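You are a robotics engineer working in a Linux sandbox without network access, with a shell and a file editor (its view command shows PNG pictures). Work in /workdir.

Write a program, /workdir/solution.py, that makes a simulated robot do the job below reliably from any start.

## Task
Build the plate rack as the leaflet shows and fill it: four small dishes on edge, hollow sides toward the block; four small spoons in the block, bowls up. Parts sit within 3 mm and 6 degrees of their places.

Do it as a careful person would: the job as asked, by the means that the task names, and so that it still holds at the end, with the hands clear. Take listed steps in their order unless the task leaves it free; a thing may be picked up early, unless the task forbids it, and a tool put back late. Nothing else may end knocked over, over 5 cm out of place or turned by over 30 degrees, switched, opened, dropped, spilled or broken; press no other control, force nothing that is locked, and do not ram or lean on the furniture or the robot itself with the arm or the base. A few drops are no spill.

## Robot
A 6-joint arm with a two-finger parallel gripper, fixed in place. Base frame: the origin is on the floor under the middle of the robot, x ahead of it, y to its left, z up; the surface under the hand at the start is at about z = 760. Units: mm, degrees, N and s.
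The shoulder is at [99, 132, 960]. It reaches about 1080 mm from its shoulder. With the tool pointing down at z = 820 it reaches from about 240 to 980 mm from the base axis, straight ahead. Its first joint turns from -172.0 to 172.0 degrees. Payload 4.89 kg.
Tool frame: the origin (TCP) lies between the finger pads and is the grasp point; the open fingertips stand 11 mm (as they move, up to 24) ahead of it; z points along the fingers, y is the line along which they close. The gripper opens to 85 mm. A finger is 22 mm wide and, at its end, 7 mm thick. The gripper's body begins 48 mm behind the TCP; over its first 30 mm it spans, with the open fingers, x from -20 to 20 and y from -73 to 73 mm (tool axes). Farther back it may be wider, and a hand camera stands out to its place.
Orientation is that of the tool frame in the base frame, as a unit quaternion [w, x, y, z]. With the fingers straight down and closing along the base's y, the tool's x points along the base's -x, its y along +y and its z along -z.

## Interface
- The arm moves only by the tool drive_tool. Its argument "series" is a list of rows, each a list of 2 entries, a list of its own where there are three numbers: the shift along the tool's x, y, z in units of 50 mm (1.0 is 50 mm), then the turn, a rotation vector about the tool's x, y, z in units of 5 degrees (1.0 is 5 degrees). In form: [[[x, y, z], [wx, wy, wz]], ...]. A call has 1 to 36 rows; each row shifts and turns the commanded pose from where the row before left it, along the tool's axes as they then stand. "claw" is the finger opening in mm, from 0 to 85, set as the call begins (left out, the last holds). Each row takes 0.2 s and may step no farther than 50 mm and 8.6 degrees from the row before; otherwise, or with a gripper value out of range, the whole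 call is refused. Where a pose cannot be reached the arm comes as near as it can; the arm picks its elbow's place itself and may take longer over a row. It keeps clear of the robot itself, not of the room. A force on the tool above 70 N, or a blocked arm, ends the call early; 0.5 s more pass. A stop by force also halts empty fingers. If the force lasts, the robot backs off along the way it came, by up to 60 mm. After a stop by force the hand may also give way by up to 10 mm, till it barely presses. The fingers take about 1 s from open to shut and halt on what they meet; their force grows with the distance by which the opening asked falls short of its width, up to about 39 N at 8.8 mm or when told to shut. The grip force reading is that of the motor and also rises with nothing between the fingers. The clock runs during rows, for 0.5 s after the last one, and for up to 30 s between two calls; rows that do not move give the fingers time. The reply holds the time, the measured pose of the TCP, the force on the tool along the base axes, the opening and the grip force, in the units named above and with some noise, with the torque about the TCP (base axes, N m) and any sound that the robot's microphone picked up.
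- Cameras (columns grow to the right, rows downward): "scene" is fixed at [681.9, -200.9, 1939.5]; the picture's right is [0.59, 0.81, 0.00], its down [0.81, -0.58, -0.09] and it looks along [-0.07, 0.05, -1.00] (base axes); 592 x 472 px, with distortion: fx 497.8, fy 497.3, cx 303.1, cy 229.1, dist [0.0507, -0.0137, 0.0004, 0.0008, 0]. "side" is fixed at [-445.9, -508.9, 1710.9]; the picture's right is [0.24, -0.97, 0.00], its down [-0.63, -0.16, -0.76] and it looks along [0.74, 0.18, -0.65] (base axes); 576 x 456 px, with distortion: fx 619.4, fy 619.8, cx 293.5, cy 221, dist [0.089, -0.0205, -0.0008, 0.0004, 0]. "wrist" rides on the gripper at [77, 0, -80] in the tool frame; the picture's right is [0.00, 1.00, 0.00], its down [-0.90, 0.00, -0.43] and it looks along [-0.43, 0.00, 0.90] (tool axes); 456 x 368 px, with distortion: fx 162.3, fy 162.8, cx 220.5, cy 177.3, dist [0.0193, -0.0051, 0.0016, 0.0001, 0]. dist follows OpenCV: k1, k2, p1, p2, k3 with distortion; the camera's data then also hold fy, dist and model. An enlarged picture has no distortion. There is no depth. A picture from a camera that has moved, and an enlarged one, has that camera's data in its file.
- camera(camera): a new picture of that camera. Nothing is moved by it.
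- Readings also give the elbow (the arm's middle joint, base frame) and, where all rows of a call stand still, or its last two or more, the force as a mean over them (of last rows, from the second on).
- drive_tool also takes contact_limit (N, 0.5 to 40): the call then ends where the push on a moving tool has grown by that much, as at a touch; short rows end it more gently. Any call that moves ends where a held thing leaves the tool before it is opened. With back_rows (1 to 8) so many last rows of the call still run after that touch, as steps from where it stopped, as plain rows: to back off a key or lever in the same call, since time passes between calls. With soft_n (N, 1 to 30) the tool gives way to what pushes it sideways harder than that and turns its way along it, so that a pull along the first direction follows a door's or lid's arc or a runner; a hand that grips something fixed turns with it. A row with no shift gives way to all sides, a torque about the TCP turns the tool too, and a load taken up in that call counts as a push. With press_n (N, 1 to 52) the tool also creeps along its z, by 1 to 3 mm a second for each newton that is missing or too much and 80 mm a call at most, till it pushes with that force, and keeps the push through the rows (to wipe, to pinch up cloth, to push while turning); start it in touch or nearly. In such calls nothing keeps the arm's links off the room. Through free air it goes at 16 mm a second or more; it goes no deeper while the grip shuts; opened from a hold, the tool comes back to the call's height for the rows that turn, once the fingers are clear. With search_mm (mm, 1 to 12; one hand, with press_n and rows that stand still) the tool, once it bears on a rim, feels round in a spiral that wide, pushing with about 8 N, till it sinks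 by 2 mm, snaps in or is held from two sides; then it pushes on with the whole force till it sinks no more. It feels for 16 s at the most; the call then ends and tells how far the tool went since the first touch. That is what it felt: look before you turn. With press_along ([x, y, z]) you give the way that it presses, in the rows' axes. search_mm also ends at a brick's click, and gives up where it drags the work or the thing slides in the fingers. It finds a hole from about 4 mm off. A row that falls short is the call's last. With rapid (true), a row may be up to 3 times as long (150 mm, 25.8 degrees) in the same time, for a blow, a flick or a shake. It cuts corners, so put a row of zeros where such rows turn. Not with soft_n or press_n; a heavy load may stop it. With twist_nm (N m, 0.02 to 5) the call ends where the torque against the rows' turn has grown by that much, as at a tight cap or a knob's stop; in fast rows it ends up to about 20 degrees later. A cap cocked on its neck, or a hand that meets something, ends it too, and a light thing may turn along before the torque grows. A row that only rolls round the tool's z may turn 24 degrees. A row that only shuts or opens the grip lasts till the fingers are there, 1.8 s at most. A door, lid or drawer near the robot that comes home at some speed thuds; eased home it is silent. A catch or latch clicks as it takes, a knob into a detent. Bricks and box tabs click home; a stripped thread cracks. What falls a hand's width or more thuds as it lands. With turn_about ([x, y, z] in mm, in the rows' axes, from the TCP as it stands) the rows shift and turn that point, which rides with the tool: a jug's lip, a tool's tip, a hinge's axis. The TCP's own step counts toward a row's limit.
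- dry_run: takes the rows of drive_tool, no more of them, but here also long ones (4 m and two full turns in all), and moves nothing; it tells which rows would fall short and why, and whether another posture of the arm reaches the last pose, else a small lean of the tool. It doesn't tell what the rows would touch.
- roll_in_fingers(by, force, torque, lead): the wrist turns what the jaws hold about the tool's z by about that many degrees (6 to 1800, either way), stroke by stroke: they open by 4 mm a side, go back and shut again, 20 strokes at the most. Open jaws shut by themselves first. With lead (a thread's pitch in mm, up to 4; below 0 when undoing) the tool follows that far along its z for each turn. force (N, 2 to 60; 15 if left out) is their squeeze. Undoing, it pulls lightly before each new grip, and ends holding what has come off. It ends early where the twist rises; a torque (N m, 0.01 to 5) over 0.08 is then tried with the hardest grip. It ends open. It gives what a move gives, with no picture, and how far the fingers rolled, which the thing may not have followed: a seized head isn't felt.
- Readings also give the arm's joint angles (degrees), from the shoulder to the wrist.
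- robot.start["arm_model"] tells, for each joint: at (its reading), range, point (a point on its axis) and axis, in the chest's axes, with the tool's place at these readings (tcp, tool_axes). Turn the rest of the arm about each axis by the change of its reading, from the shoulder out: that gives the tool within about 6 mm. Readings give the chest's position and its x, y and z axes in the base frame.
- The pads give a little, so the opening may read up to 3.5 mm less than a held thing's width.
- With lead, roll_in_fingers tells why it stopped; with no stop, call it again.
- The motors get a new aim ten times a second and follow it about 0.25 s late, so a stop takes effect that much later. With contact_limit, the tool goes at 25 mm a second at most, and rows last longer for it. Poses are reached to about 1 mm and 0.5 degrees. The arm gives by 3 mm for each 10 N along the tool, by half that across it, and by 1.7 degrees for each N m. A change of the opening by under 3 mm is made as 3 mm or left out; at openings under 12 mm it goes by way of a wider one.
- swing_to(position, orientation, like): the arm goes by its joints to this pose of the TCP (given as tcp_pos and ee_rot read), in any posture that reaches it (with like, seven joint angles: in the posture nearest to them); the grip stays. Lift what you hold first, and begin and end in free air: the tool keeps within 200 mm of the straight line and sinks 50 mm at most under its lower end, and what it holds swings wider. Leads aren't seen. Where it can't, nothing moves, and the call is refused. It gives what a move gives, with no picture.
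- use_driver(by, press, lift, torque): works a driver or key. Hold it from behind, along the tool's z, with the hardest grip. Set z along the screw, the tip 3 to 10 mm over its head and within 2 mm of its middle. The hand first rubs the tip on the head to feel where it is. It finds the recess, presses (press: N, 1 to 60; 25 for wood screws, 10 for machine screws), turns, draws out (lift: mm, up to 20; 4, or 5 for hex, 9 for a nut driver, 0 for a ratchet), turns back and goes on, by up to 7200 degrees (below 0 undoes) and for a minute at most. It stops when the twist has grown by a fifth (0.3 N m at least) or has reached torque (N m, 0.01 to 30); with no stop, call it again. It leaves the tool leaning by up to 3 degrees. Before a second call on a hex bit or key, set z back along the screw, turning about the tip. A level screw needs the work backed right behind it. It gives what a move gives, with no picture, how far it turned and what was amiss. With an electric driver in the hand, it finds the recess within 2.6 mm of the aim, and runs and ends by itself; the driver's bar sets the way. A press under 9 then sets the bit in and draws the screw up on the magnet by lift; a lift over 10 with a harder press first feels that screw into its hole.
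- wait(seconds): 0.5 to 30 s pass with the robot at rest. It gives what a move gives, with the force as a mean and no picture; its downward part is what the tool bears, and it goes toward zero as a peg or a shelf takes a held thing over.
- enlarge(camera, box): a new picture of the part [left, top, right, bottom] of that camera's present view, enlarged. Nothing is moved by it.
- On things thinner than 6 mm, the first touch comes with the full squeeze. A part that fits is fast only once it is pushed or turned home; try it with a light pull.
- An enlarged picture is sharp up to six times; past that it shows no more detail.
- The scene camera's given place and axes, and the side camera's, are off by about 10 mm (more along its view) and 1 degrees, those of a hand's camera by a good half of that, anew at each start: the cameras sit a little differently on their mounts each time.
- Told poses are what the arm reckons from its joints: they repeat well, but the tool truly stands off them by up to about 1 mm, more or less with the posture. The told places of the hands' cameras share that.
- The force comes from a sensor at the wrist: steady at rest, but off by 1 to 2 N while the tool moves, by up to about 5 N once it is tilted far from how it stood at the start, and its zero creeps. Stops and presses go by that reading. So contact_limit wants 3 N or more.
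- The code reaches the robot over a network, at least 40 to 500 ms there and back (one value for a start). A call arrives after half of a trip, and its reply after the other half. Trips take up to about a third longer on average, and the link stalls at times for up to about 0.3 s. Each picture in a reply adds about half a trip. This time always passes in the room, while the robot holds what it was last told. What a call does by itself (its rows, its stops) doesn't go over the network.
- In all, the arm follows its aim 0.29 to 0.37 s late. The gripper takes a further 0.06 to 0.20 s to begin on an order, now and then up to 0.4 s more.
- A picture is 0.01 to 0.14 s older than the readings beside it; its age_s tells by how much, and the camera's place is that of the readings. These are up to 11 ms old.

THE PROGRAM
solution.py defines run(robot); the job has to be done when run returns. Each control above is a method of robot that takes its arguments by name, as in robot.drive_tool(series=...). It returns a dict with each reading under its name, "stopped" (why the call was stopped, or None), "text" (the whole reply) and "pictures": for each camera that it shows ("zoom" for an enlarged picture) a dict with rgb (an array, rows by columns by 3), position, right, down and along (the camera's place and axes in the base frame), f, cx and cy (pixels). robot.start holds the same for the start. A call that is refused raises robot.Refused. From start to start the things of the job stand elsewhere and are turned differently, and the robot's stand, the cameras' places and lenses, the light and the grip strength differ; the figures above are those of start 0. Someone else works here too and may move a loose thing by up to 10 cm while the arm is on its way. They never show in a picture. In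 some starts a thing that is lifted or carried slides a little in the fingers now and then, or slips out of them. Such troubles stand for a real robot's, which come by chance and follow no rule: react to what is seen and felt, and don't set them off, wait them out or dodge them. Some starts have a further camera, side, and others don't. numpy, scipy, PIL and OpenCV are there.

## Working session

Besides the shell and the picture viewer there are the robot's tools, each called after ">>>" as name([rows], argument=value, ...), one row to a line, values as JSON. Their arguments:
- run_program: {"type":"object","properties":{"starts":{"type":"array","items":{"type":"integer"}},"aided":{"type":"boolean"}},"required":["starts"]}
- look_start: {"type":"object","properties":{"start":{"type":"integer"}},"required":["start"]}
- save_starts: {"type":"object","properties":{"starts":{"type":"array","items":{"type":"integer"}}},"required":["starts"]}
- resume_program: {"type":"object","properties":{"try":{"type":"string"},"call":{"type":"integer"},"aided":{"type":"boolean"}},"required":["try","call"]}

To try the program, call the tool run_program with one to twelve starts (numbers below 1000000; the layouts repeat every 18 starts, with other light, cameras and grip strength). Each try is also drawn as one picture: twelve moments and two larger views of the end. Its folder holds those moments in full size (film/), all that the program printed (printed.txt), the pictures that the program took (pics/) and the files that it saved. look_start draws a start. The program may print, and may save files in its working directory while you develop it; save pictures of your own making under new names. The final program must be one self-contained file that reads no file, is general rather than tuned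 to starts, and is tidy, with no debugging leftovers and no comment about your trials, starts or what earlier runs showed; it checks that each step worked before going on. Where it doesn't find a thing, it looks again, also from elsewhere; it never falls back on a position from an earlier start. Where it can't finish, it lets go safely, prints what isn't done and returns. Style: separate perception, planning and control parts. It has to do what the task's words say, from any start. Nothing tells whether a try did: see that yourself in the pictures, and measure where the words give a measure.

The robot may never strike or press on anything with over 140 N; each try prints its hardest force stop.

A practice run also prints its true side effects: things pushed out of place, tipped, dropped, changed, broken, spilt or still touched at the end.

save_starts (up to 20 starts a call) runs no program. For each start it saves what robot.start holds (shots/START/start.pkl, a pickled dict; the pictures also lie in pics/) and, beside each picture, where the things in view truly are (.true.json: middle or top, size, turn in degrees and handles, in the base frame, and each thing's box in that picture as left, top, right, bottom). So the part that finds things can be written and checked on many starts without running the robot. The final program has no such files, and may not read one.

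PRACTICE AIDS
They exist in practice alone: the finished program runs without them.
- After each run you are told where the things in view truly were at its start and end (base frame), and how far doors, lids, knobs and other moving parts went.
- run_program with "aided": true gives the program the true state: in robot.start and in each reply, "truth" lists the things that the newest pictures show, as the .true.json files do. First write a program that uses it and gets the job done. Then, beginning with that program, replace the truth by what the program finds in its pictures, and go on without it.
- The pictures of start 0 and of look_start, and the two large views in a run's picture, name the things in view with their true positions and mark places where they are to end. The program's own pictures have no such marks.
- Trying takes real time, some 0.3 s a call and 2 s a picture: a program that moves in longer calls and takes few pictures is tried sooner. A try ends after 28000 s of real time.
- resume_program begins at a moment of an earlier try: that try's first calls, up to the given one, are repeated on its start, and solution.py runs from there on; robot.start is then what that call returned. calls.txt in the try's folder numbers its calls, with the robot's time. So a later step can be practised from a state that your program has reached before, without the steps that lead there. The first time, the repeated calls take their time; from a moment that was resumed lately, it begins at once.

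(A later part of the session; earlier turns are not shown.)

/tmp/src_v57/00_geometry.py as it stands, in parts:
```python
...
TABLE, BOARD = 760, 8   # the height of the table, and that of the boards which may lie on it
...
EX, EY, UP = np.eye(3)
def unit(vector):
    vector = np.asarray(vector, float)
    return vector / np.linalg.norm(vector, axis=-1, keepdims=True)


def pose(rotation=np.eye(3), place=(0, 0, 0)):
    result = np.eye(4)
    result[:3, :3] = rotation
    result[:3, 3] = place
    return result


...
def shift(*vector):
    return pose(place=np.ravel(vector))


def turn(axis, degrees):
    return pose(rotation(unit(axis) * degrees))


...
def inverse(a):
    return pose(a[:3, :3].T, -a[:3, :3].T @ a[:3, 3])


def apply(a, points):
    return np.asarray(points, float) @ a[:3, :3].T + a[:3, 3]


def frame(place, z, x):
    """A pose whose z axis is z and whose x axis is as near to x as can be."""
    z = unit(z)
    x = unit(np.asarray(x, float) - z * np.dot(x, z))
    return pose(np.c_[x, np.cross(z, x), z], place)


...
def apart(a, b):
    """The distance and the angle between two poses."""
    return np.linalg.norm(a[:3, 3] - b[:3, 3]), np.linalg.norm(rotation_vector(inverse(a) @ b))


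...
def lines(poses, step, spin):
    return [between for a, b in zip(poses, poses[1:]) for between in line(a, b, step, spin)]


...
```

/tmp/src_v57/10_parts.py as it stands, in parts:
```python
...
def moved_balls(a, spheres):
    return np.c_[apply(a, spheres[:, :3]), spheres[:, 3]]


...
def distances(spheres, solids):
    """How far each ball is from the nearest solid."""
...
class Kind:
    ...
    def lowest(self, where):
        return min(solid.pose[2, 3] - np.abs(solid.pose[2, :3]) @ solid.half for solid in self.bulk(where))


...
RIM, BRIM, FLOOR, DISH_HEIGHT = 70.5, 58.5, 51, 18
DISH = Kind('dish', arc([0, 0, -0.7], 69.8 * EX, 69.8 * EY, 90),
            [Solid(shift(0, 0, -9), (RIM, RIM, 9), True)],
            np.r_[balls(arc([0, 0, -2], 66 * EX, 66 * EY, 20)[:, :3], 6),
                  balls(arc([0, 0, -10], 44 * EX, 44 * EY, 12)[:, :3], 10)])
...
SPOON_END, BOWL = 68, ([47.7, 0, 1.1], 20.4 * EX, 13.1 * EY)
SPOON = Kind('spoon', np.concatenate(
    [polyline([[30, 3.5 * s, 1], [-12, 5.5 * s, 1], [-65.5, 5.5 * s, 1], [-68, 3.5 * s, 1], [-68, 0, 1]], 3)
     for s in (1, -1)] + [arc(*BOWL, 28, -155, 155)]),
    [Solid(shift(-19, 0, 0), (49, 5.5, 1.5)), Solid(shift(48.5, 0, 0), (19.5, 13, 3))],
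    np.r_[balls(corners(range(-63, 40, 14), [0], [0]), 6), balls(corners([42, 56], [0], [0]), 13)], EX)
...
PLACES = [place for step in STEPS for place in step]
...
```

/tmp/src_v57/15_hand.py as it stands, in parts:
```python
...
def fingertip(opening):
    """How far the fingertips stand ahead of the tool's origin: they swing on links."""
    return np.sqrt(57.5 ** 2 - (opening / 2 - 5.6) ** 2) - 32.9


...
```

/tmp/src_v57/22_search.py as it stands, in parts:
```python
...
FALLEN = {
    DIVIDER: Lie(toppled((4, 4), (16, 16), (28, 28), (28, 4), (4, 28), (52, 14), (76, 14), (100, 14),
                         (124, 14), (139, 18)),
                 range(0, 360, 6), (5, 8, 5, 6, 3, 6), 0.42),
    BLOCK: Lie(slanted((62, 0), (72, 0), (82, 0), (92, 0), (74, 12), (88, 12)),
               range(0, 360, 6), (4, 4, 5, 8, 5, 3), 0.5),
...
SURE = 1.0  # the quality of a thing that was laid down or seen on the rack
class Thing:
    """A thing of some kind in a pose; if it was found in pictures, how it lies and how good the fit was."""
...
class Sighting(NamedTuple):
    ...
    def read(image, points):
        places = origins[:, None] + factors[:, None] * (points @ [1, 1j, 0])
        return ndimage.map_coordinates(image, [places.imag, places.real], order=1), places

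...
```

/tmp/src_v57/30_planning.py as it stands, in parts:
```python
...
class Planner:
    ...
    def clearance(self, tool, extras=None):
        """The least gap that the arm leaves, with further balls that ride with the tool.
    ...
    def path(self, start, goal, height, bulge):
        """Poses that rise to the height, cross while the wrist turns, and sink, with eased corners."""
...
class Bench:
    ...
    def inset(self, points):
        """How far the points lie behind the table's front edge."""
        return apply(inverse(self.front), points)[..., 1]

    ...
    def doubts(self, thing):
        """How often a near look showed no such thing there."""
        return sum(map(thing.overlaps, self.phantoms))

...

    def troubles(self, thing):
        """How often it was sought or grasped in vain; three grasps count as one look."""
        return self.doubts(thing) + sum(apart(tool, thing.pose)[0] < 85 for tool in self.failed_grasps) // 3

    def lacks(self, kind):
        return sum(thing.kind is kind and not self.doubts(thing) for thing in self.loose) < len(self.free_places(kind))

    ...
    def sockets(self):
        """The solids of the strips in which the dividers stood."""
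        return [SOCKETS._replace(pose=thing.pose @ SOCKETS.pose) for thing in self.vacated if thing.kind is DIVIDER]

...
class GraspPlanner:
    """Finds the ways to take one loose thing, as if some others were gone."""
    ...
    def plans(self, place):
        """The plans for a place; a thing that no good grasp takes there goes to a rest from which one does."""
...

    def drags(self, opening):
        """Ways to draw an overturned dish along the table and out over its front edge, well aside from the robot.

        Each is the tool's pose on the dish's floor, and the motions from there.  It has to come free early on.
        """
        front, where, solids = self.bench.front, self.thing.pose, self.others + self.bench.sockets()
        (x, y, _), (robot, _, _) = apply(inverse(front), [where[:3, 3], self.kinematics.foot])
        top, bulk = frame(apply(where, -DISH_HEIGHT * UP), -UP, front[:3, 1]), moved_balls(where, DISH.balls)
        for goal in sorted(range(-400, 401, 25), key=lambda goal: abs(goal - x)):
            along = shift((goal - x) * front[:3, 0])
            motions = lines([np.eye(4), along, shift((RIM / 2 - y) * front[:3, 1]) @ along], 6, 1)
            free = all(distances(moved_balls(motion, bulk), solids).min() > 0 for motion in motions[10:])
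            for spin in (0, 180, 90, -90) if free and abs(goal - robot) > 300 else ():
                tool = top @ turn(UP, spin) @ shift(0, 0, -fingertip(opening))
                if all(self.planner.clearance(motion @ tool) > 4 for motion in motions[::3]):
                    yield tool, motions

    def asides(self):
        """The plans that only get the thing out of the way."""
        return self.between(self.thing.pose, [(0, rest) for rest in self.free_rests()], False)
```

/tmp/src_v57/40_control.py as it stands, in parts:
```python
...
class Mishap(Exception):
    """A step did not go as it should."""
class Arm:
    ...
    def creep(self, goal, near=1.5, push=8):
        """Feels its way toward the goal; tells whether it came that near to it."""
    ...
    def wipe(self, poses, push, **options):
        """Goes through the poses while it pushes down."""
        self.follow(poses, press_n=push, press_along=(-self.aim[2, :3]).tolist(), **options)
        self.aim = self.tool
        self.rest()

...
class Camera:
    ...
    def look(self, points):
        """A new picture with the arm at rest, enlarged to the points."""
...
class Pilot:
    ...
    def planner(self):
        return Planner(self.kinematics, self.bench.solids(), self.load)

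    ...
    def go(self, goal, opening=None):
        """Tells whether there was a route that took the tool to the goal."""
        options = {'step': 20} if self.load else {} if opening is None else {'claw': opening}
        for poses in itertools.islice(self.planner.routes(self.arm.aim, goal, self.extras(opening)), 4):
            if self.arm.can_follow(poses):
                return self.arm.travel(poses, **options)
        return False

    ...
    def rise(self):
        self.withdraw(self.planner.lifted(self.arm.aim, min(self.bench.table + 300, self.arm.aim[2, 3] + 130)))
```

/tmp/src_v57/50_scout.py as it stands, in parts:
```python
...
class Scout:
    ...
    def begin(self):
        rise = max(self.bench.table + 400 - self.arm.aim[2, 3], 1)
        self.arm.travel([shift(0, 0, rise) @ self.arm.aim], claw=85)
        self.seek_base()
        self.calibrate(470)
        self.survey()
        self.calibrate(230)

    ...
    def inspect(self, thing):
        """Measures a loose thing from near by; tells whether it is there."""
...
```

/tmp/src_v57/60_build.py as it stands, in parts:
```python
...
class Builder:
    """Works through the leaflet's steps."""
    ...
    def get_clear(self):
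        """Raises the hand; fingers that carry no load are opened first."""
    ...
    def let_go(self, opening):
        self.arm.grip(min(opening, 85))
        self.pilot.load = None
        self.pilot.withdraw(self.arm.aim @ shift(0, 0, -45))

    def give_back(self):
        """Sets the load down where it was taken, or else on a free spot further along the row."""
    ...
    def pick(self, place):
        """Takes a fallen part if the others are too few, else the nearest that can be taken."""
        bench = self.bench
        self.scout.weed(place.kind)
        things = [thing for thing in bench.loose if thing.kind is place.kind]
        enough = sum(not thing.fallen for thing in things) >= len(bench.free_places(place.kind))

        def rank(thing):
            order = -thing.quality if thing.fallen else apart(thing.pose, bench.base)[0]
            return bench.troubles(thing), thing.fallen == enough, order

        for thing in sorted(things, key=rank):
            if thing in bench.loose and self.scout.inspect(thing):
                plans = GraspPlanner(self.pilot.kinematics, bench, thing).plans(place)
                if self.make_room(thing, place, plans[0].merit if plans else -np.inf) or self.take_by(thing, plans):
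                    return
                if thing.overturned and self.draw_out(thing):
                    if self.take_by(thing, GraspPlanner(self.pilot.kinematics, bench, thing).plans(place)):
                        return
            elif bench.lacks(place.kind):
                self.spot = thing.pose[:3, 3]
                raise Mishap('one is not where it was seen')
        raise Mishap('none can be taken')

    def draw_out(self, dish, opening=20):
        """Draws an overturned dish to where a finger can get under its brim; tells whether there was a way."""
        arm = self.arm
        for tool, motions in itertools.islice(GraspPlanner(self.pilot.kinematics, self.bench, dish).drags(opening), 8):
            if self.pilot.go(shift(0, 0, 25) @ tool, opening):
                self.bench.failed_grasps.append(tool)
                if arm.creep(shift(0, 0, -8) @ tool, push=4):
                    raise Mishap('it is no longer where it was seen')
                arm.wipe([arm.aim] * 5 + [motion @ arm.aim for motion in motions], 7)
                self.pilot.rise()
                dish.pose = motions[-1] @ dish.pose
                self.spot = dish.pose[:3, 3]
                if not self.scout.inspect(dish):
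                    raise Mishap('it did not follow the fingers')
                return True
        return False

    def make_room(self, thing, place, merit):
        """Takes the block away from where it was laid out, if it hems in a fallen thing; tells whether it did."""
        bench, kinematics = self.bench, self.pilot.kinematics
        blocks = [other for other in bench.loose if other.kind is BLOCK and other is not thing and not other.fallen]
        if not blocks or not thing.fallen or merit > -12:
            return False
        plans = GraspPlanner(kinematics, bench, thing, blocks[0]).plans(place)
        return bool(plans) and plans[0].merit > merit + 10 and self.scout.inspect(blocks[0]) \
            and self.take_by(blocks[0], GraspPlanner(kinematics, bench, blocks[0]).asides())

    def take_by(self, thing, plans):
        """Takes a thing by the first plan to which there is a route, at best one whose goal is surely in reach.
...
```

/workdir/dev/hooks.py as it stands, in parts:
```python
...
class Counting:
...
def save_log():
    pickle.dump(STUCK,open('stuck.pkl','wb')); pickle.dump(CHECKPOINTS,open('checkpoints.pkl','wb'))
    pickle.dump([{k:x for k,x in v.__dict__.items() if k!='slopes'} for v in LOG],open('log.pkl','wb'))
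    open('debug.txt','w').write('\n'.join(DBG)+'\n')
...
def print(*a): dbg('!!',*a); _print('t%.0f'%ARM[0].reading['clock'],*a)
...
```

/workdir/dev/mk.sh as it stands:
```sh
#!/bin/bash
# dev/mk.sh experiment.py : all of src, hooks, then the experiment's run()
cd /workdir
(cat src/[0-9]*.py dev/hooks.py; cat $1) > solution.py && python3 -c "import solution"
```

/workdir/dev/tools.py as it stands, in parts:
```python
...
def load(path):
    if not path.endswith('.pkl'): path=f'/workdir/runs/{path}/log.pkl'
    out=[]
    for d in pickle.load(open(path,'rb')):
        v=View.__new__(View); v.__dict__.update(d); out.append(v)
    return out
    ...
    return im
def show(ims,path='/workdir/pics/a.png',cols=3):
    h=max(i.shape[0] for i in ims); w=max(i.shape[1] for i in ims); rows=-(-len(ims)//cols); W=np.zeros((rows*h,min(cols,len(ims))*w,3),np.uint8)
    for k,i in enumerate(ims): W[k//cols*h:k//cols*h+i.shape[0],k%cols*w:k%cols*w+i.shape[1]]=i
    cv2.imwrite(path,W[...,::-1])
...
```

```bash
cd /workdir; cat > /tmp/t180.py <<'EOF'
exec(open('/workdir/dev/tools.py').read().split("if __name__")[0])
from PIL import Image
D='/workdir/runs/069_start184/'
clock={int(l.split()[0]):float(l.split()[1]) for l in open(D+'calls.txt')}
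out=[]
for f in sorted(glob.glob(D+'pics/*_zoom.json'),key=lambda f:int(os.path.basename(f).split('_')[0])):
    n=int(os.path.basename(f).split('_')[0]); p=json.load(open(f))
    if n<800: continue
    pos=np.array(p['position']); al=np.array(p['along']); 
    d=np.array([270,-630,772])-pos; q=np.array([d@p['right'],d@p['down']])/(d@al)*p['f']+[p['cx'],p['cy']]
    w,h=Image.open(f[:-5]+'.png').size
    if d@al>0 and 0<q[0]<w and 0<q[1]<h: out.append((n,clock.get(n),round(np.linalg.norm(d)),round(p['f'])))
print(len(out)); print(' '.join('%d(t%d d%d f%d)'%o for o in out))
EOF
python /tmp/t180.py; cat src/50_scout.py | sed -n 60,212p
```

```text
111
                self.seek_base()
                continue
            mount, base, error = calibrate(sightings, bench.base)
            if error < distance / 130:
                self.camera.mount, bench.base, bench.table = mount, base, base[2, 3] - BASE_HEIGHT
                return
        raise Mishap('the hand camera could not be measured')

    def sweep(self, further, count):
        """Pictures along an arc round the robot that runs so much further out than the base."""
        middle = self.bench.base[:3, 3]
        radius = np.hypot(*middle[:2]) + further
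        angles = bearing(middle) + np.degrees(170 / radius) * np.arange(-count, count + 1)
        if bearing(self.arm.aim[:3, 3]) > bearing(middle):
            angles = angles[::-1]
        views = [self.overlook(radius * heading(degrees) + middle[2] * UP, 230) for degrees in angles]
        return [view for view in views if view]

    def survey(self, upset=None, spot=None):
        """Finds the leaflet and the loose parts, and looks further afield while some are lacking.

        A part of the kind 'upset' may have fallen near the spot.
        """
        bench, views = self.bench, self.sweep(0, 3)
        for further, radius in ((260, 370), (-130, 720), (400, 720)):
            views += self.sweep(further, 3)
            if bench.leaflet is None:
                found = find(Survey(views, bench.base[:3, 3], 400), LEAFLET, LAID_OUT[LEAFLET], bench.table, 5)
                if found:
                    bench.leaflet, bench.front = found[0].pose, find_front(views, found[0].pose)
            if bench.leaflet is not None:
                around_spot = upset and Survey(views, spot, radius, crisp=upset is SPOON)
                self.take_stock(Survey(views, bench.base[:3, 3], 720), around_spot, upset)
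                if not any(map(bench.lacks, HANDLING)):
                    return
        if bench.leaflet is None:
            raise Mishap('the leaflet was not found')

    def take_stock(self, survey, around_spot, upset):
        """Lists the loose things: first those that have stayed, then the plainest kinds.  Each claims its room."""
        bench = self.bench
        known, bench.loose = [thing for thing in bench.loose if thing.quality == SURE or not bench.doubts(thing)], []
        bench.admit([thing if thing.quality == SURE else examine(survey.views, thing.kind, thing.lie, thing.pose)
                     for thing in known if thing.lie is not LEANING])
        for kind in (BLOCK, DISH, SPOON, DIVIDER):
            if kind is upset or bench.lacks(kind):
                found = find(survey, kind, LAID_OUT[kind], bench.table, 16, bench.known())
                if upset:
                    area = around_spot if kind is upset else survey
                    found += find(area, kind, FALLEN[kind], bench.table, 12, bench.known())
                bench.admit(found)

    def seek_leaning(self):
        """A divider that leans on a standing one is lost in it from above; slanting views tell the two apart."""
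        bench = self.bench
        plain = [thing for thing in bench.loose if thing.kind is DIVIDER and (not thing.fallen or thing.quality > 0.6)]
        if len(plain) >= len(bench.free_places(DIVIDER)):
            return
        groups = [thing.pose for thing in plain if not thing.fallen], [thing.pose for thing in bench.rack()[1:]]
        for asides, supports in itertools.product(SLANTS, filter(None, groups)):
            views = self.side_views(DIVIDER, supports, supports[0][:3, 0], asides)
            fits = [fit_leaning(views, support, bench.table) for support in supports if len(views) == 2]
            for result in sorted(fits, key=lambda result: -result.quality):
                found = Thing(DIVIDER, result.pose, LEANING, result.quality)
                if found.quality > LEANING.least and not bench.doubts(found):
                    bench.loose = [thing for thing in bench.loose if not (thing.fallen and thing.overlaps(found))]
                    bench.loose.append(found)
                    return

    def find_base(self):
        """Measures the base anew, with whatever is on it."""
        bench = self.bench
        tops = [moved_outline(place.pose, BLOCK.outline) for place in bench.built if place.kind is BLOCK]
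        rack = Kind('rack', np.concatenate([BASE.outline] + tops), [])
        lie = LAID_OUT[BASE]._replace(turns=range(0, 360, 3), least=0.35)
        found = find(Survey(self.sweep(0, 1), bench.base[:3, 3], 400), rack, lie, bench.table, 5)
        if not found:
            raise Mishap('the base was not found again')
        bench.base = min((found[0].pose @ twin for twin in BASE.twins), key=lambda where: apart(where, bench.base)[1])
        views = self.views_of(BASE.hull(bench.base, 10), 330)
        first, second = (fit_rack([view], bench.base, bench.built).pose for view in views)
        bench.base = blend(first, second, 0.5)

    def views_of(self, points, distance, count=2, opening=None):
        """Near pictures of the points, from so many sides."""
        extras = self.pilot.extras(opening)
        choices = self.pilot.planner.viewpoints(self.camera.mount, points.mean(0), distance, count, extras)
        for tools in itertools.islice(choices, 8):
            first = np.argmin([apart(tool, self.arm.aim)[0] for tool in tools])
            views = [self.camera.look(points) for tool in tools[first:] + tools[:first] if self.pilot.go(tool, opening)]
            if len(views) == count:
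                return views
        raise Mishap('no way was found to a near view')

    def inspect(self, thing):
        """Measures a loose thing from near by; tells whether it is there."""
        sides = 4 if thing.fallen or thing.kind is DIVIDER else 2
        result = measure(self.views_of(thing.kind.hull(thing.pose, 12), 220, sides, opening=20), thing)
        buried = Thing(thing.kind, result.pose).points[:, 2].min() < self.bench.table - 10
        if buried or result.quality < thing.lie.least * (0.6 if thing.quality == SURE else 0.85):
            self.bench.loose.remove(thing)
            self.bench.phantoms.append(thing)
            return False
        thing.pose = dish_pose(result.pose, self.bench.table) if thing.kind is DISH else result.pose
        if not self.bench.leans(thing):
            self.bench.loose = [other for other in self.bench.loose if other is thing or not thing.overlaps(other)]
        return True

    def weed(self, kind):
        """If more of a kind are listed than are needed, the least sure of the fallen ones gets a near look."""
        things = [thing for thing in self.bench.loose if thing.kind is kind]
        unsure = [thing for thing in things if thing.fallen and thing.quality < SURE]
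        if unsure and len(things) > len(self.bench.free_places(kind)):
            with suppress(Mishap):
                self.inspect(min(unsure, key=lambda thing: thing.quality))

    def confirm(self, thing):
        """Checks from where the hand is that the thing has stayed in its place; one slot looks like the next."""
        view = self.camera.look(thing.kind.hull(thing.pose, 8))
        outlines = [BLOCK.outline, BLOCK_TOP] if thing.kind is BLOCK else [thing.kind.outline]
        if any(fit([view], rows, thing.pose, (1, 1, 1, 0.5, 0.5, 0.5), (4, 2), 0.7).quality < 0.3 for rows in outlines):
            self.bench.phantoms.append(thing)
            raise Mishap('it is no longer where it was seen')

    def follow_base(self, least=0.0):
        """Keeps up with the base, which slides easily; shifts below 'least' are put down to the view."""
        bench = self.bench
        result = fit_rack([self.camera.look(BASE.hull(bench.base, 10))], bench.base, bench.built)
        moved = np.abs(BASE.hull(result.pose) - BASE.hull(bench.base)).max()
        if result.quality < (0.48 if moved > 2 else 0.3):
            raise Mishap('the base has moved')
        if moved > least:
            bench.base = result.pose

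    def sight_slots(self):
        """The base's pose as the block's slots show it from here."""
        base, seat = self.bench.base, STEPS[1][0].pose
        view = self.camera.look(BLOCK.hull(base @ seat, 10))
        result = fit([view], moved_outline(seat, BLOCK.outline), base, (2, 2, 0, 0, 0, 1), about=base @ seat)
        if result.quality < 0.35:
            raise Mishap('the base has moved')
        return result.pose

    def view_load(self):
        load = self.pilot.load
        if load.kind is not SPOON:
            return self.camera.look(load.kind.hull(self.arm.tool @ load.pose, 25))
        view = self.camera.look(apply(self.arm.tool @ load.pose, corners([-85, 45], [-10, 10], [-8, 8])))
        view.opening = None
        return view

    def measure_load(self):
        """Measures how the load sits in the fingers; tells whether it is seen there."""Traceback (most recent call last):
  File "/tmp/t180.py", line 13, in <module>
    print(len(out)); print(' '.join('%d(t%d d%d f%d)'%o for o in out))
                           ~~~~~~~~^^^^^^^^^^^^^^^^^^^^^^^^^^^^^^^^^^
  File "/tmp/t180.py", line 13, in <genexpr>
    print(len(out)); print(' '.join('%d(t%d d%d f%d)'%o for o in out))
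                                    ~~~~~~~~~~~~~~~~~^~
TypeError: %d format: a real number is required, not NoneType
```

```bash
cd /workdir; sed -i 's/clock.get(n)/clock.get(n,0)/' /tmp/t180.py; python /tmp/t180.py; tail -3 runs/069_start184/calls.txt; ls runs/069_start184/pics | sort -n | tail -4; awk '$4!="drive_tool" && $4!="dry_run"' runs/069_start184/calls.txt | tail -5
```

```text
111
839(t1257 d274 f388) 843(t1262 d230 f388) 848(t1266 d199 f342) 857(t1277 d203 f335) 892(t1330 d258 f387) 896(t1339 d226 f388) 901(t1342 d186 f344) 913(t1353 d188 f329) 974(t1425 d513 f317) 978(t1430 d489 f318) 1011(t1467 d260 f390) 1015(t1475 d242 f408) 1019(t1489 d225 f387) 1023(t1498 d244 f391) 1028(t1501 d193 f343) 1042(t1515 d193 f326) 1103(t1589 d513 f318) 1107(t1593 d489 f317) 1140(t1657 d262 f478) 1144(t1661 d238 f495) 1148(t1666 d228 f463) 1152(t1671 d252 f478) 1157(t1677 d200 f344) 1168(t1692 d202 f347) 1202(t1743 d244 f389) 1206(t1747 d225 f389) 1211(t1753 d176 f345) 1276(t1830 d512 f318) 1280(t1839 d489 f318) 1313(t1874 d243 f384) 1317(t1878 d234 f404) 1321(t1882 d224 f388) 1325(t1886 d232 f389) 1330(t1892 d177 f345) 1342(t1912 d178 f328) 1419(t2040 d232 f387) 1423(t2044 d226 f389) 1429(t2048 d172 f345) 1438(t2056 d173 f326) 1499(t2136 d513 f317) 1503(t2142 d489 f317) 1537(t2196 d209 f395) 1541(t2200 d217 f389) 1545(t2203 d227 f394) 1549(t2207 d221 f424) 1555(t2211 d174 f420) 1623(t2302 d513 f317) 1627(t2307 d489 f317) 1660(t2358 d211 f398) 1664(t2361 d217 f391) 1668(t2365 d227 f398) 1672(t2368 d221 f424) 1678(t2375 d159 f372) 1744(t2460 d512 f317) 1748(t2470 d489 f318) 1781(t2520 d207 f394) 1785(t2524 d216 f394) 1789(t2527 d225 f392) 1793(t2531 d219 f418) 1799(t2535 d194 f475) 1869(t2626 d513 f318) 1873(t2635 d490 f318) 1907(t2687 d205 f386) 1911(t2690 d214 f388) 1915(t2694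 d224 f388) 1919(t2697 d218 f411) 1925(t2701 d156 f345) 1995(t2807 d512 f316) 1999(t2810 d489 f318) 2048(t2904 d567 f318) 2052(t2907 d517 f318) 2056(t2911 d518 f318) 2140(t3029 d513 f317) 2144(t3032 d489 f316) 2192(t3127 d568 f318) 2196(t3131 d517 f318) 2200(t3134 d520 f318) 2284(t3251 d512 f318) 2288(t3254 d488 f318) 2337(t3348 d567 f318) 2341(t3352 d516 f318) 2345(t3355 d519 f319) 2429(t3470 d512 f318) 2433(t3473 d489 f318) 2481(t3566 d568 f318) 2485(t3569 d517 f318) 2489(t3573 d518 f317) 2573(t3689 d512 f317) 2577(t3696 d489 f319) 2625(t3769 d568 f318) 2629(t3773 d516 f317) 2633(t3776 d518 f318) 2723(t3898 d514 f318) 2727(t3902 d489 f317) 2775(t3995 d567 f318) 2779(t3999 d517 f318) 2783(t4002 d519 f319) 2867(t4117 d513 f316) 2871(t4121 d490 f318) 2919(t4214 d567 f317) 2923(t4217 d516 f318) 2927(t4221 d519 f318) 3011(t4319 d513 f317) 3015(t4323 d489 f317) 3129(t4485 d513 f317) 3134(t4488 d489 f318) 3182(t4583 d568 f318) 3186(t4587 d517 f316) 3190(t4590 d519 f318) 3273(t0 d513 f317) 3277(t0 d489 f319)
3256 4666.5 s drive_tool
3257 4670.2 s drive_tool
3258 4672.4 s drive_tool
3322_zoom.json
3322_zoom.png
3327_zoom.json
3327_zoom.png
3228 4634.6 s enlarge
3232 4638.7 s enlarge
3236 4642.4 s enlarge
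3240 4646.3 s enlarge
3245 4652.0 s enlarge
```

```bash
cd /workdir; cat > /tmp/m.py <<'EOF'
exec(open('/workdir/dev/tools.py').read().split("if __name__")[0])
from PIL import Image
D='/workdir/runs/069_start184/'
ims=[]
for n in sys.argv[2:]:
    im=np.array(Image.open(D+f'pics/{n}_zoom.png').convert('RGB')); s=420/im.shape[1]; im=cv2.resize(im,None,fx=s,fy=s,interpolation=cv2.INTER_AREA)
    cv2.putText(im,n,(3,16),0,.55,(255,255,0),1,cv2.LINE_AA); ims.append(im)
show(ims,'/workdir/pics/'+sys.argv[1],cols=4)
EOF
python /tmp/m.py a.png 1313 1330 1342 1419 1429 1438 1537 1541 1555 1660 1678 1781 1799 1907 1925 1995
```

```text
(no output)
```

View /workdir/pics/a.png

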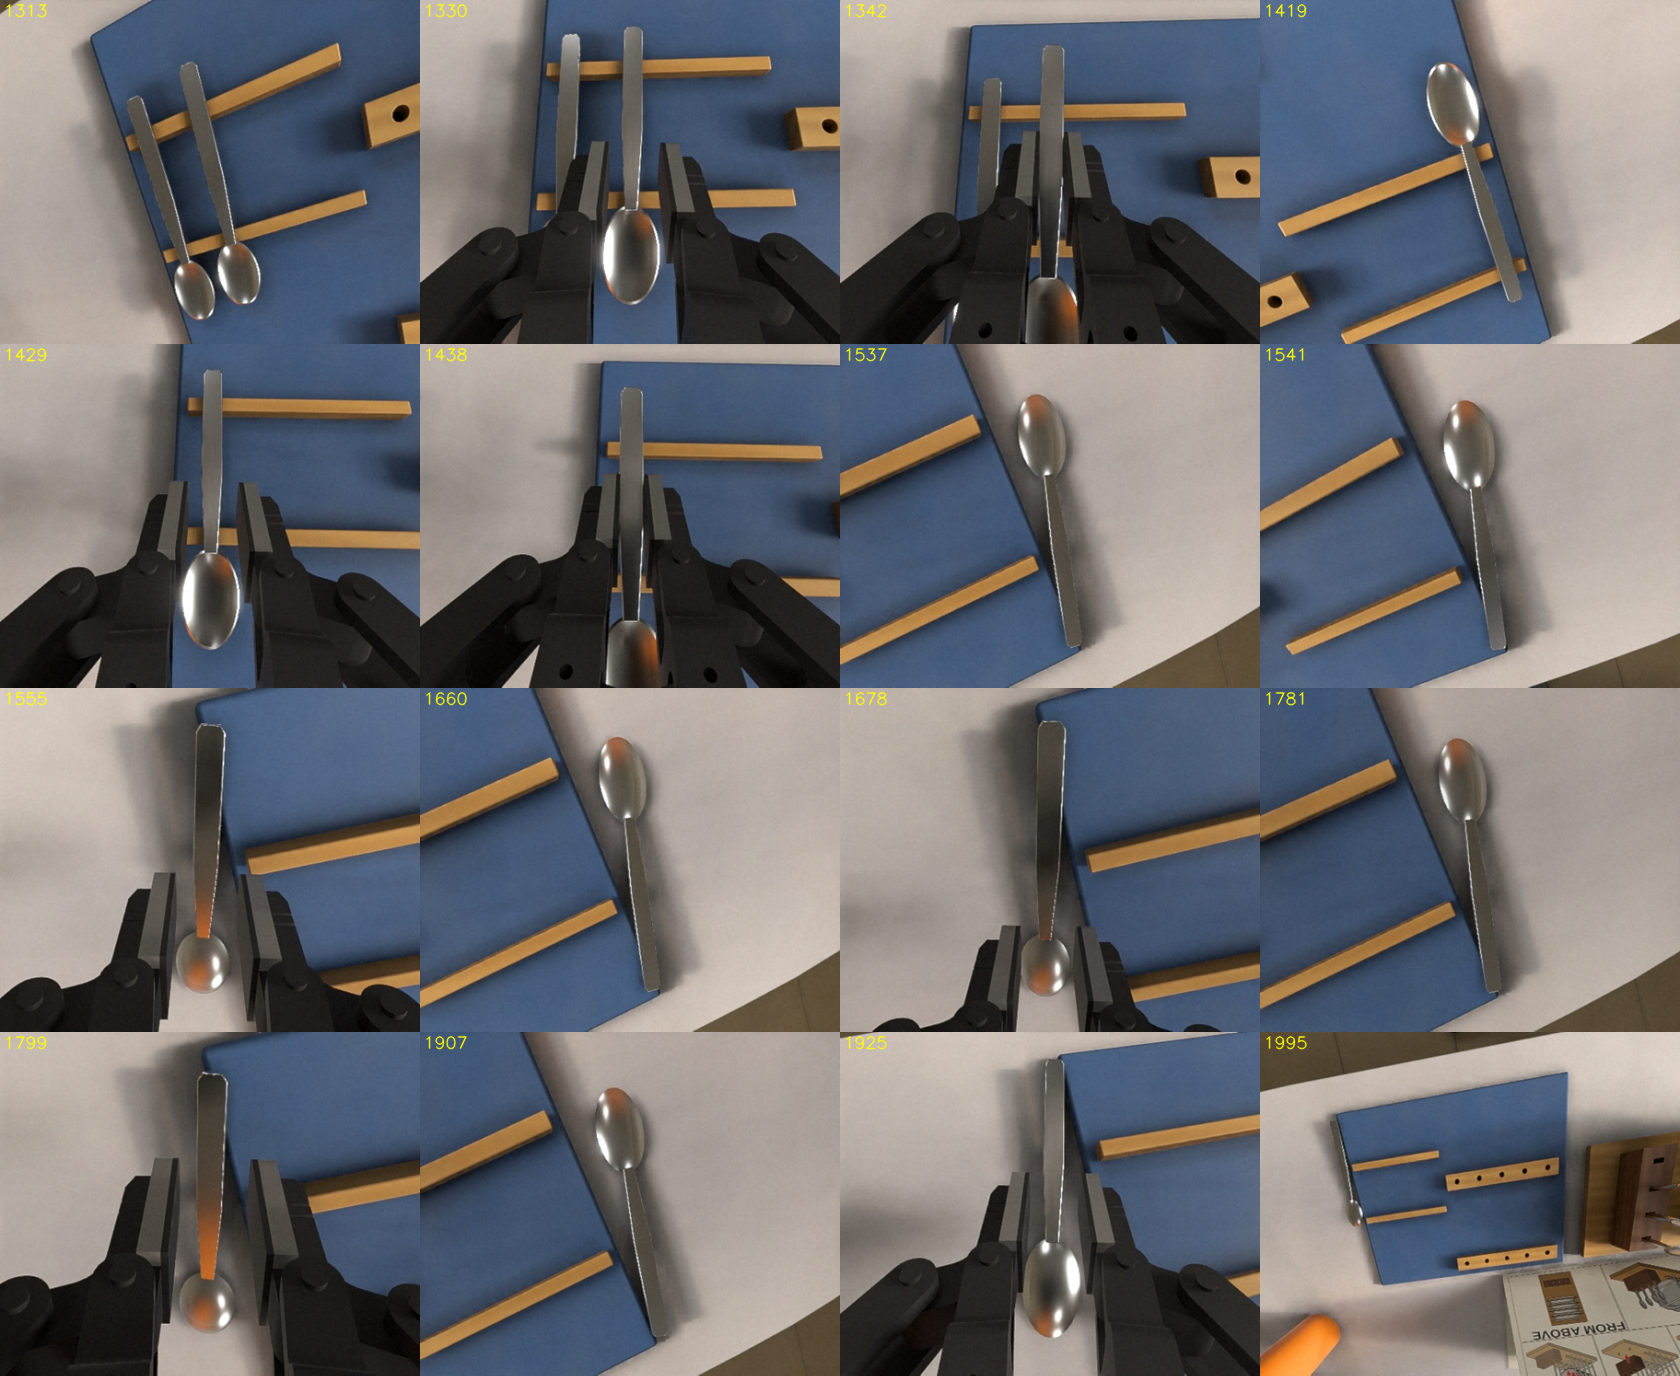

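```bash
cd /workdir; cat > /tmp/t181.py <<'EOF'
exec(open('/workdir/dev/tools.py').read().split("if __name__")[0])
D='/workdir/runs/069_start184/'
out=[]
for f in sorted(glob.glob(D+'pics/*_zoom.json'),key=lambda f:int(os.path.basename(f).split('_')[0])):
    n=int(os.path.basename(f).split('_')[0]); p=json.load(open(f))
    pos=np.array(p['position']); al=np.array(p['along'])
    if n>1930 and pos[2]<1030: out.append('%d:%s'%(n,(pos+al*(775-pos[2])/al[2])[:2].round().astype(int)))
print(' '.join(out))
EOF
python /tmp/t181.py; grep -n "FALLEN\b" -A8 src/22_search.py | head -50; grep -n "SPOON" src/10_parts.py; grep -n "def spoon_" -A22 src/10_parts.py | head -70; cat src/15_hand.py
```

```text
2637:[ 861 -132] 2641:[ 851 -138] 2645:[ 847 -141] 2649:[ 851 -138] 2654:[ 759 -156] 3047:[ 957 -281] 3051:[ 931 -281] 3055:[ 920 -270] 3059:[ 935 -266] 3064:[ 842 -245] 3310:[ 941 -269] 3314:[ 919 -267] 3318:[ 911 -260] 3322:[ 920 -258] 3327:[ 795 -194]
96:FALLEN = {
97-    DIVIDER: Lie(toppled((4, 4), (16, 16), (28, 28), (28, 4), (4, 28), (52, 14), (76, 14), (100, 14),
98-                         (124, 14), (139, 18)),
99-                 range(0, 360, 6), (5, 8, 5, 6, 3, 6), 0.42),
100-    BLOCK: Lie(slanted((62, 0), (72, 0), (82, 0), (92, 0), (74, 12), (88, 12)),
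101-               range(0, 360, 6), (4, 4, 5, 8, 5, 3), 0.5),
102-    DISH: Lie(slanted((4, 0), (18, 0), (28, 0), (40, 0), (152, 0), (12, 10), (30, 10), (38, 20), (48, 35), (62, 55),
103-                      (72, 75), (150, 20)),
104-              range(0, 360, 15), (8, 8, 6, 8, 8, 0), 0.48),
144:SPOON_END, BOWL = 68, ([47.7, 0, 1.1], 20.4 * EX, 13.1 * EY)
145:SPOON = Kind('spoon', np.concatenate(
152:HELD_SPOON = np.concatenate(
158:STEEL = (DIVIDER, DISH, SPOON)
183:    [Place(SPOON, frame([DOWEL_X, y, BLOCK_HEIGHT - SLOT_DEPTH + SPOON_END], EY, UP), BLOCK_HEIGHT) for y in SLOT_ROW]]


# ----------------------------------------------------------------------------------------
# The hand, in the tool's axes
# ----------------------------------------------------------------------------------------

FINGER_WIDTH, FINGER_THICKNESS = 22, 7
EMPTY = 0.8     # fingers that shut further than this hold nothing
TOOL_DOWN = pose(np.diag([-1.0, 1.0, -1.0]))
HAND_CAMERA = frame([77, 0, -80], [-0.4305, 0, 0.9026], EY)
PALM = np.r_[beads([0, 0, -262], [0, 0, -92], 8, 43),
             beads([0, -48, -66], [0, 48, -66], 7, 23),
             beads([0, -22, -38], [0, 22, -38], 3, 17),
             beads([45, 0, -118], [80, 0, -92], 2, 32)]


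def fingertip(opening):
    """How far the fingertips stand ahead of the tool's origin: they swing on links."""
    return np.sqrt(57.5 ** 2 - (opening / 2 - 5.6) ** 2) - 32.9


def fingers(opening):
    return balls(corners([-5, 5], [-opening / 2 - 5, opening / 2 + 5], fingertip(opening) - np.arange(8, 50, 12)), 8.5)


def downhill(tool):
    """The way in which a held thing slides between the pads."""
    return unit(tool[2, 1] * tool[:3, 1] - UP + 1e-6 * tool[:3, 2])


def finger_corners(opening):
    outside = opening / 2 + FINGER_THICKNESS
    return corners([-FINGER_WIDTH / 2, FINGER_WIDTH / 2], [-outside, outside], [fingertip(opening)])
```

```bash
cd /workdir; python - <<'EOF'
p='src/30_planning.py'; s=open(p).read()
i=s.index('    def drags(self, opening):'); j=s.index('    def asides(self):')
new='''    def dish_tracks(self):
        """An overturned dish goes along the table and out over its front edge, well aside from the robot."""
        front, where = self.bench.front, self.thing.pose
        (x, y, _), (robot, _, _) = apply(inverse(front), [where[:3, 3], self.kinematics.foot])
        for goal in sorted(range(-400, 401, 25), key=lambda goal: abs(goal - x)):
            along = shift((goal - x) * front[:3, 0])
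            if abs(goal - robot) > 300:
                yield (frame(apply(where, -DISH_HEIGHT * UP), -UP, front[:3, 1]),
                       lines([np.eye(4), along, shift((RIM / 2 - y) * front[:3, 1]) @ along], 6, 1))

    def spoon_tracks(self):
        """A spoon goes sideways by its bowl, away from the board on which the nearest part was laid out."""
        where = self.thing.pose
        board = min((thing.pose for thing in self.bench.vacated), key=lambda other: apart(other, where)[0])
        across = unit(np.cross(UP, where[:3, 0]))
        motion = shift(np.copysign(30, (where - board)[:3, 3] @ across) * across)
        if self.bench.inset(apply(motion, self.thing.points)).min() > 10:
            yield frame(apply(where, BOWL[0]), -UP, across), lines([np.eye(4), motion], 2, 1)

    def drags(self, opening):
        """Ways to draw the thing over the table, on which it comes free early on: the tool's pose, and its motions."""
        bulk, solids = moved_balls(self.thing.pose, self.kind.balls), self.others + self.bench.sockets()
        for top, motions in self.dish_tracks() if self.kind is DISH else self.spoon_tracks():
            free = all(distances(moved_balls(motion, bulk), solids).min() > 0 for motion in motions[10:])
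            for spin in (0, 180, 90, -90) if free else ():
                tool = top @ turn(UP, spin) @ shift(0, 0, -fingertip(opening))
                if all(self.planner.clearance(motion @ tool) > 4 for motion in motions[::3]):
                    yield tool, motions

'''
s=s[:i]+new+s[j:]
old=s[s.index('    def troubles(self, thing):'):s.index('    def lacks(self, kind):')]
new='''    def misses(self, thing):
        """How many grasps close to it came to nothing."""
        return sum(apart(tool, thing.pose)[0] < 85 for tool in self.failed_grasps)

    def troubles(self, thing):
        """How often it was sought or grasped in vain; three grasps count as one look."""
        return self.doubts(thing) + self.misses(thing) // 3

    def wedged(self, thing):
        """Tells whether it is a spoon on the bare table that was missed: a board's edge may keep a finger off it."""
        return thing.kind is SPOON and SPOON.lowest(thing.pose) < self.table + BOARD / 2 and self.misses(thing) > 0

'''
s=s.replace(old,new); open(p,'w').write(s)
p='src/60_build.py'; s=open(p).read()
s=s.replace('''            if thing in bench.loose and self.scout.inspect(thing):
''','''            if thing in bench.loose and self.scout.inspect(thing):
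                if bench.wedged(thing):
                    self.draw_out(thing, 0)
''').replace("self.draw_out(thing):","self.draw_out(thing, 20):")
i=s.index('    def draw_out('); j=s.index('    def make_room(')
s=s[:i]+'''    def draw_out(self, thing, opening):
        """Draws a thing with the fingertips to where they can get round it; tells whether there was a way."""
        arm = self.arm
        for tool, motions in itertools.islice(GraspPlanner(self.pilot.kinematics, self.bench, thing).drags(opening), 8):
            if self.pilot.go(shift(0, 0, 25) @ tool, opening):
                self.bench.failed_grasps.append(tool)
                if arm.creep(shift(0, 0, -8) @ tool, push=4):
                    raise Mishap('it is no longer where it was seen')
                arm.wipe([arm.aim] * 5 + [motion @ arm.aim for motion in motions], 7)
                self.pilot.rise()
                thing.pose = motions[-1] @ thing.pose
                self.spot = thing.pose[:3, 3]
                if not self.scout.inspect(thing):
                    raise Mishap('it did not follow the fingers')
                return True
        return False

'''+s[j:]
open(p,'w').write(s)
EOF
grep -n "def lowest" -A4 src/10_parts.py; sed -n 144,152p src/10_parts.py; grep -n "BOARD\b.*=" src/*.py | head -3; grep -n "def go" -A26 src/40_control.py; grep -n "def extras" -A10 src/40_control.py; grep -n "def wipe" -A10 src/40_control.py;  grep -n "def rise" -A8 src/40_control.py; sed -n '/^def run/,$p' dev/hooks.py; cat dev/none.py
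```

```text
84:    def lowest(self, where):
85-        return min(solid.pose[2, 3] - np.abs(solid.pose[2, :3]) @ solid.half for solid in self.bulk(where))
86-
87-
88-# The base: origin in the middle of its top, x toward the dowels.
SPOON_END, BOWL = 68, ([47.7, 0, 1.1], 20.4 * EX, 13.1 * EY)
SPOON = Kind('spoon', np.concatenate(
    [polyline([[30, 3.5 * s, 1], [-12, 5.5 * s, 1], [-65.5, 5.5 * s, 1], [-68, 3.5 * s, 1], [-68, 0, 1]], 3)
     for s in (1, -1)] + [arc(*BOWL, 28, -155, 155)]),
    [Solid(shift(-19, 0, 0), (49, 5.5, 1.5)), Solid(shift(48.5, 0, 0), (19.5, 13, 3))],
    np.r_[balls(corners(range(-63, 40, 14), [0], [0]), 6), balls(corners([42, 56], [0], [0]), 13)], EX)

# What shows of a spoon between the fingers: the handle's two ends and the shoulders of the bowl.
HELD_SPOON = np.concatenate(
src/00_geometry.py:19:TABLE, BOARD = 760, 8   # the height of the table, and that of the boards which may lie on it
148:    def go(self, goal, opening=None):
149-        """Tells whether there was a route that took the tool to the goal."""
150-        options = {'step': 20} if self.load else {} if opening is None else {'claw': opening}
151-        for poses in itertools.islice(self.planner.routes(self.arm.aim, goal, self.extras(opening)), 4):
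152-            if self.arm.can_follow(poses):
153-                return self.arm.travel(poses, **options)
154-        return False
155-
156-    def reaches(self, goal):
157-        """Tells whether the robot itself finds that the tool can come down to the goal."""
158-        over = shift(0, 0, 100) @ goal
159-        return self.arm.can_follow(self.planner.path(self.arm.aim, over, -np.inf, 0) + [goal])
160-
161-    def withdraw(self, goal):
162-        """Goes straight toward the goal for as long as the arm itself has room."""
163-        clearance = Planner(self.kinematics, self.bench.solids()).clearance
164-        self.arm.follow(list(itertools.takewhile(lambda tool: clearance(tool) > -25, line(self.arm.aim, goal, 9, 2))))
165-
166-    def rise(self):
167-        self.withdraw(self.planner.lifted(self.arm.aim, min(self.bench.table + 300, self.arm.aim[2, 3] + 130)))
144:    def extras(self, opening=None):
145-        """The balls that cover the fingers, as they are and at another opening."""
146-        return np.concatenate([fingers(width) for width in (self.arm.opening, opening) if width is not None])
147-
148-    def go(self, goal, opening=None):
149-        """Tells whether there was a route that took the tool to the goal."""
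150-        options = {'step': 20} if self.load else {} if opening is None else {'claw': opening}
151-        for poses in itertools.islice(self.planner.routes(self.arm.aim, goal, self.extras(opening)), 4):
152-            if self.arm.can_follow(poses):
153-                return self.arm.travel(poses, **options)
154-        return False
78:    def wipe(self, poses, push, **options):
79-        """Goes through the poses while it pushes down."""
80-        self.follow(poses, press_n=push, press_along=(-self.aim[2, :3]).tolist(), **options)
81-        self.aim = self.tool
82-        self.rest()
83-
84-    def search(self, width, push):
85-        """Pushes down and feels round in a spiral until the load sinks."""
86-        self.wipe([self.aim] * 2, push, search_mm=width)
87-
88-    def settle(self, goal, points, tolerance=0.5):
166:    def rise(self):
167-        self.withdraw(self.planner.lifted(self.arm.aim, min(self.bench.table + 300, self.arm.aim[2, 3] + 130)))
def run(robot):
    RNG.seed(str(robot.start['tcp_pos'])+str(DROPS))
    if RESUME:
        c=pickle.loads(zlib.decompress(base64.b64decode(RESUME))); CALLS[0]=c['call']
        def kin(self,start): self.__dict__.update(c['kin']); self.stand=[Solid(*s) for s in self.stand]
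        Kinematics.__init__=kin; Scout.begin=lambda self:None
        _b=Builder.build; _r=Builder.bring; todo=[c['what']=='recover']
        def build(self): restore(self,c); _b(self)
        def bring(self,place):
            if todo[0]: todo[0]=False; raise Mishap('resumed')
            _r(self,place)
        Builder.build=build; Builder.bring=bring
    if ONLY: PLACES[:]=[p for p in PLACES if p.kind.name in ONLY]
    if SKIP:
        _c=Builder.build
        def build2(self):
            while True:
                try: return _c(self)
                except Mishap as m:
                    if 'could not be set' not in str(m) or 'divider' in str(m) or 'block' in str(m): raise
                    print('SKIP',m); self.give_up(); self.pilot.load=None; PLACES.remove(self.bench.next_place()); Scout.begin=lambda self:None
        Builder.build=build2
    try: _run(Counting(robot))
    finally: save_log()
_fl=fit_held
def fit_held(view,kind,where,play):
    r=_fl(view,kind,where,play); E=inverse(where)@r.pose; p=apply(inverse(where)@view.tool,[0,0,18]); dbg('  load [%d] q%.2f'%(view.index,r.quality),apply(E,p)-p,rotation_vector(E))
    view.fits[:]=[(held_outline(kind,r.pose,view),r.pose,r.quality)]; return r
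_search=Arm.search
def search(self,*a): p=self.tool[:3,3]; _search(self,*a); dbg('  search',self.tool[:3,3]-p)
Arm.search=search
_wipe=Arm.wipe
def wipe(self,poses,*a,**k):
    p=self.tool[:3,3]; _wipe(self,poses,*a,**k)
    if not k: dbg('  wipe',self.tool[:3,3]-p,'asked',poses[-1][:3,3]-p); say(self)
Arm.wipe=wipe
_print=print
def print(*a): dbg('!!',*a); _print('t%.0f'%ARM[0].reading['clock'],*a)
_stands=fit_standing; QS=[]
def fit_standing(views,place,base):
    r=_stands(views,place,base); QS.append(r); return r
_review=Scout.review
def review(self,kind):
    n=len(LOG); was=''.join('x' if p in self.bench.built else '-' for p in PLACES if p.kind is kind); del QS[:]; r=_review(self,kind)
    dbg('  review',kind.name,list(range(n,len(LOG))),was,*['%.2f'%q.quality for q in QS])
    for v in LOG[n:]: v.fits[:]=[(kind.outline,q.pose,q.quality) for q in QS]
    return r
Scout.review=review
_measure=measure
def measure(views,thing):
    r=_measure(views,thing); E=inverse(thing.pose)@r.pose
    for v in views: v.fits[:]=[(thing.kind.outline,r.pose,r.quality)]
    dbg('  fit inspect',thing.kind.name+'*'*thing.fallen,[v.index for v in views],'q%.2f n%d'%(r.quality,r.shown),E[:3,3].round(),rotation_vector(E).round(),r.pose[:3,3].round(),'tilt %.0f'%angle_between(r.pose[:3,2],UP)); return r
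_survey=Scout.survey
def survey(self,upset=None,spot=None):
    TRUTH.clear(); _survey(self,upset,spot)
    if upset and TRUTH:
        known=[p.points.mean(0) for p in self.bench.rack() if p.kind is upset]
        dbg('  truth',' '.join('(%d,%d,%d) tilt %d'%(*t['centre'],t['tilt']) for t in TRUTH.values() if t['name'] in('wire divider','spoon block','small steel dish','small steel spoon') and t['name'].endswith(upset.name) and all(np.hypot(*(k-t['centre'])[:2])>14 for k in known)))
Scout.survey=survey
_reaches=Pilot.reaches
def reaches(self,goal):
    r=_reaches(self,goal)
    if not r: dbg('  unreachable',goal[:3,3],goal[:3,2])
    return r
Pilot.reaches=reaches
_leaning=fit_leaning; LEANS=[]
def fit_leaning(views,support,table):
    r=_leaning(views,support,table); LEANS.append(r)
    for v in views: v.fits[:]=[(WIRES,r.pose,r.quality)] if r.quality>=max(x.quality for x in LEANS) else v.fits
    dbg('  leaning',[v.index for v in views],'q%.2f'%r.quality,apply(r.pose,[0,0,-62.3]).round(),'tilt %.0f'%angle_between(r.pose[:3,2],UP)); return r
_side=Scout.side_views
def side_views(*a): del LEANS[:]; return _side(*a)
Scout.side_views=side_views
```

```bash
cd /workdir; cat > /tmp/exp_wedge.py <<'EOF'
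def experiment(robot):
    b=Builder(robot); bench,arm,pilot=b.bench,b.arm,b.pilot
    b.scout.begin()
    place=[p for p in PLACES if p.kind is SPOON][0]
    spoons=[t for t in bench.loose if t.kind is SPOON]
    last=max(spoons,key=lambda t:t.pose[:3,3]@U)
    b.scout.inspect(last)
    assert b.take_by(last,GraspPlanner(pilot.kinematics,bench,last).plans(place))
    gap,slant=RNG.choice([(28,0),(30,0),(31,7),(31,-7)]); print('case',gap,slant)
    goal=shift(gap*U)@last.pose@turn(UP,slant)
    pilot.go(shift(0,0,20)@goal@inverse(pilot.load.pose))
    arm.creep(shift(0,0,-11)@goal@inverse(pilot.load.pose),push=4)
    b.let_go(arm.opening+5); pilot.rise()
    thing=Thing(SPOON,shift(0,0,-11)@goal,FALLEN[SPOON],SURE); bench.loose.append(thing)
    others=[t for t in bench.loose if t.kind is SPOON and t is not thing]
    for k in range(4):
        try:
            bench.loose=[t for t in bench.loose if t.kind is not SPOON]+[thing]
            b.pick(place); print('picked at attempt',k,'direct',b.plan.direct,'w',arm.opening)
            if k: break
            b.give_back(); pilot.rise(); bench.failed_grasps.append(thing.pose); print('again, as if missed')
        except Mishap as m:
            print('mishap',m); b.get_clear()
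            if pilot.load: b.let_go(20)
def run(robot):
    RNG.seed(str(robot.start['tcp_pos']))
    try: experiment(Counting(robot))
    finally: save_log()
EOF
dev/mk.sh /tmp/exp_wedge.py; grep -n "def save_log" -A8 dev/hooks.py
```

```text
78:def save_log():
79-    pickle.dump(STUCK,open('stuck.pkl','wb')); pickle.dump(CHECKPOINTS,open('checkpoints.pkl','wb'))
80-    pickle.dump([{k:x for k,x in v.__dict__.items() if k!='slopes'} for v in LOG],open('log.pkl','wb'))
81-    open('debug.txt','w').write('\n'.join(DBG)+'\n')
82-_creep=Arm.creep
83-def creep(self,goal,*a,**k):
84-    r=_creep(self,goal,*a,**k); dbg('  creep',r,self.tool[:3,3]-goal[:3,3],'F',self.reading['wrist_force']); return r
85-Arm.creep=creep
86-_grip=Arm.grip
```

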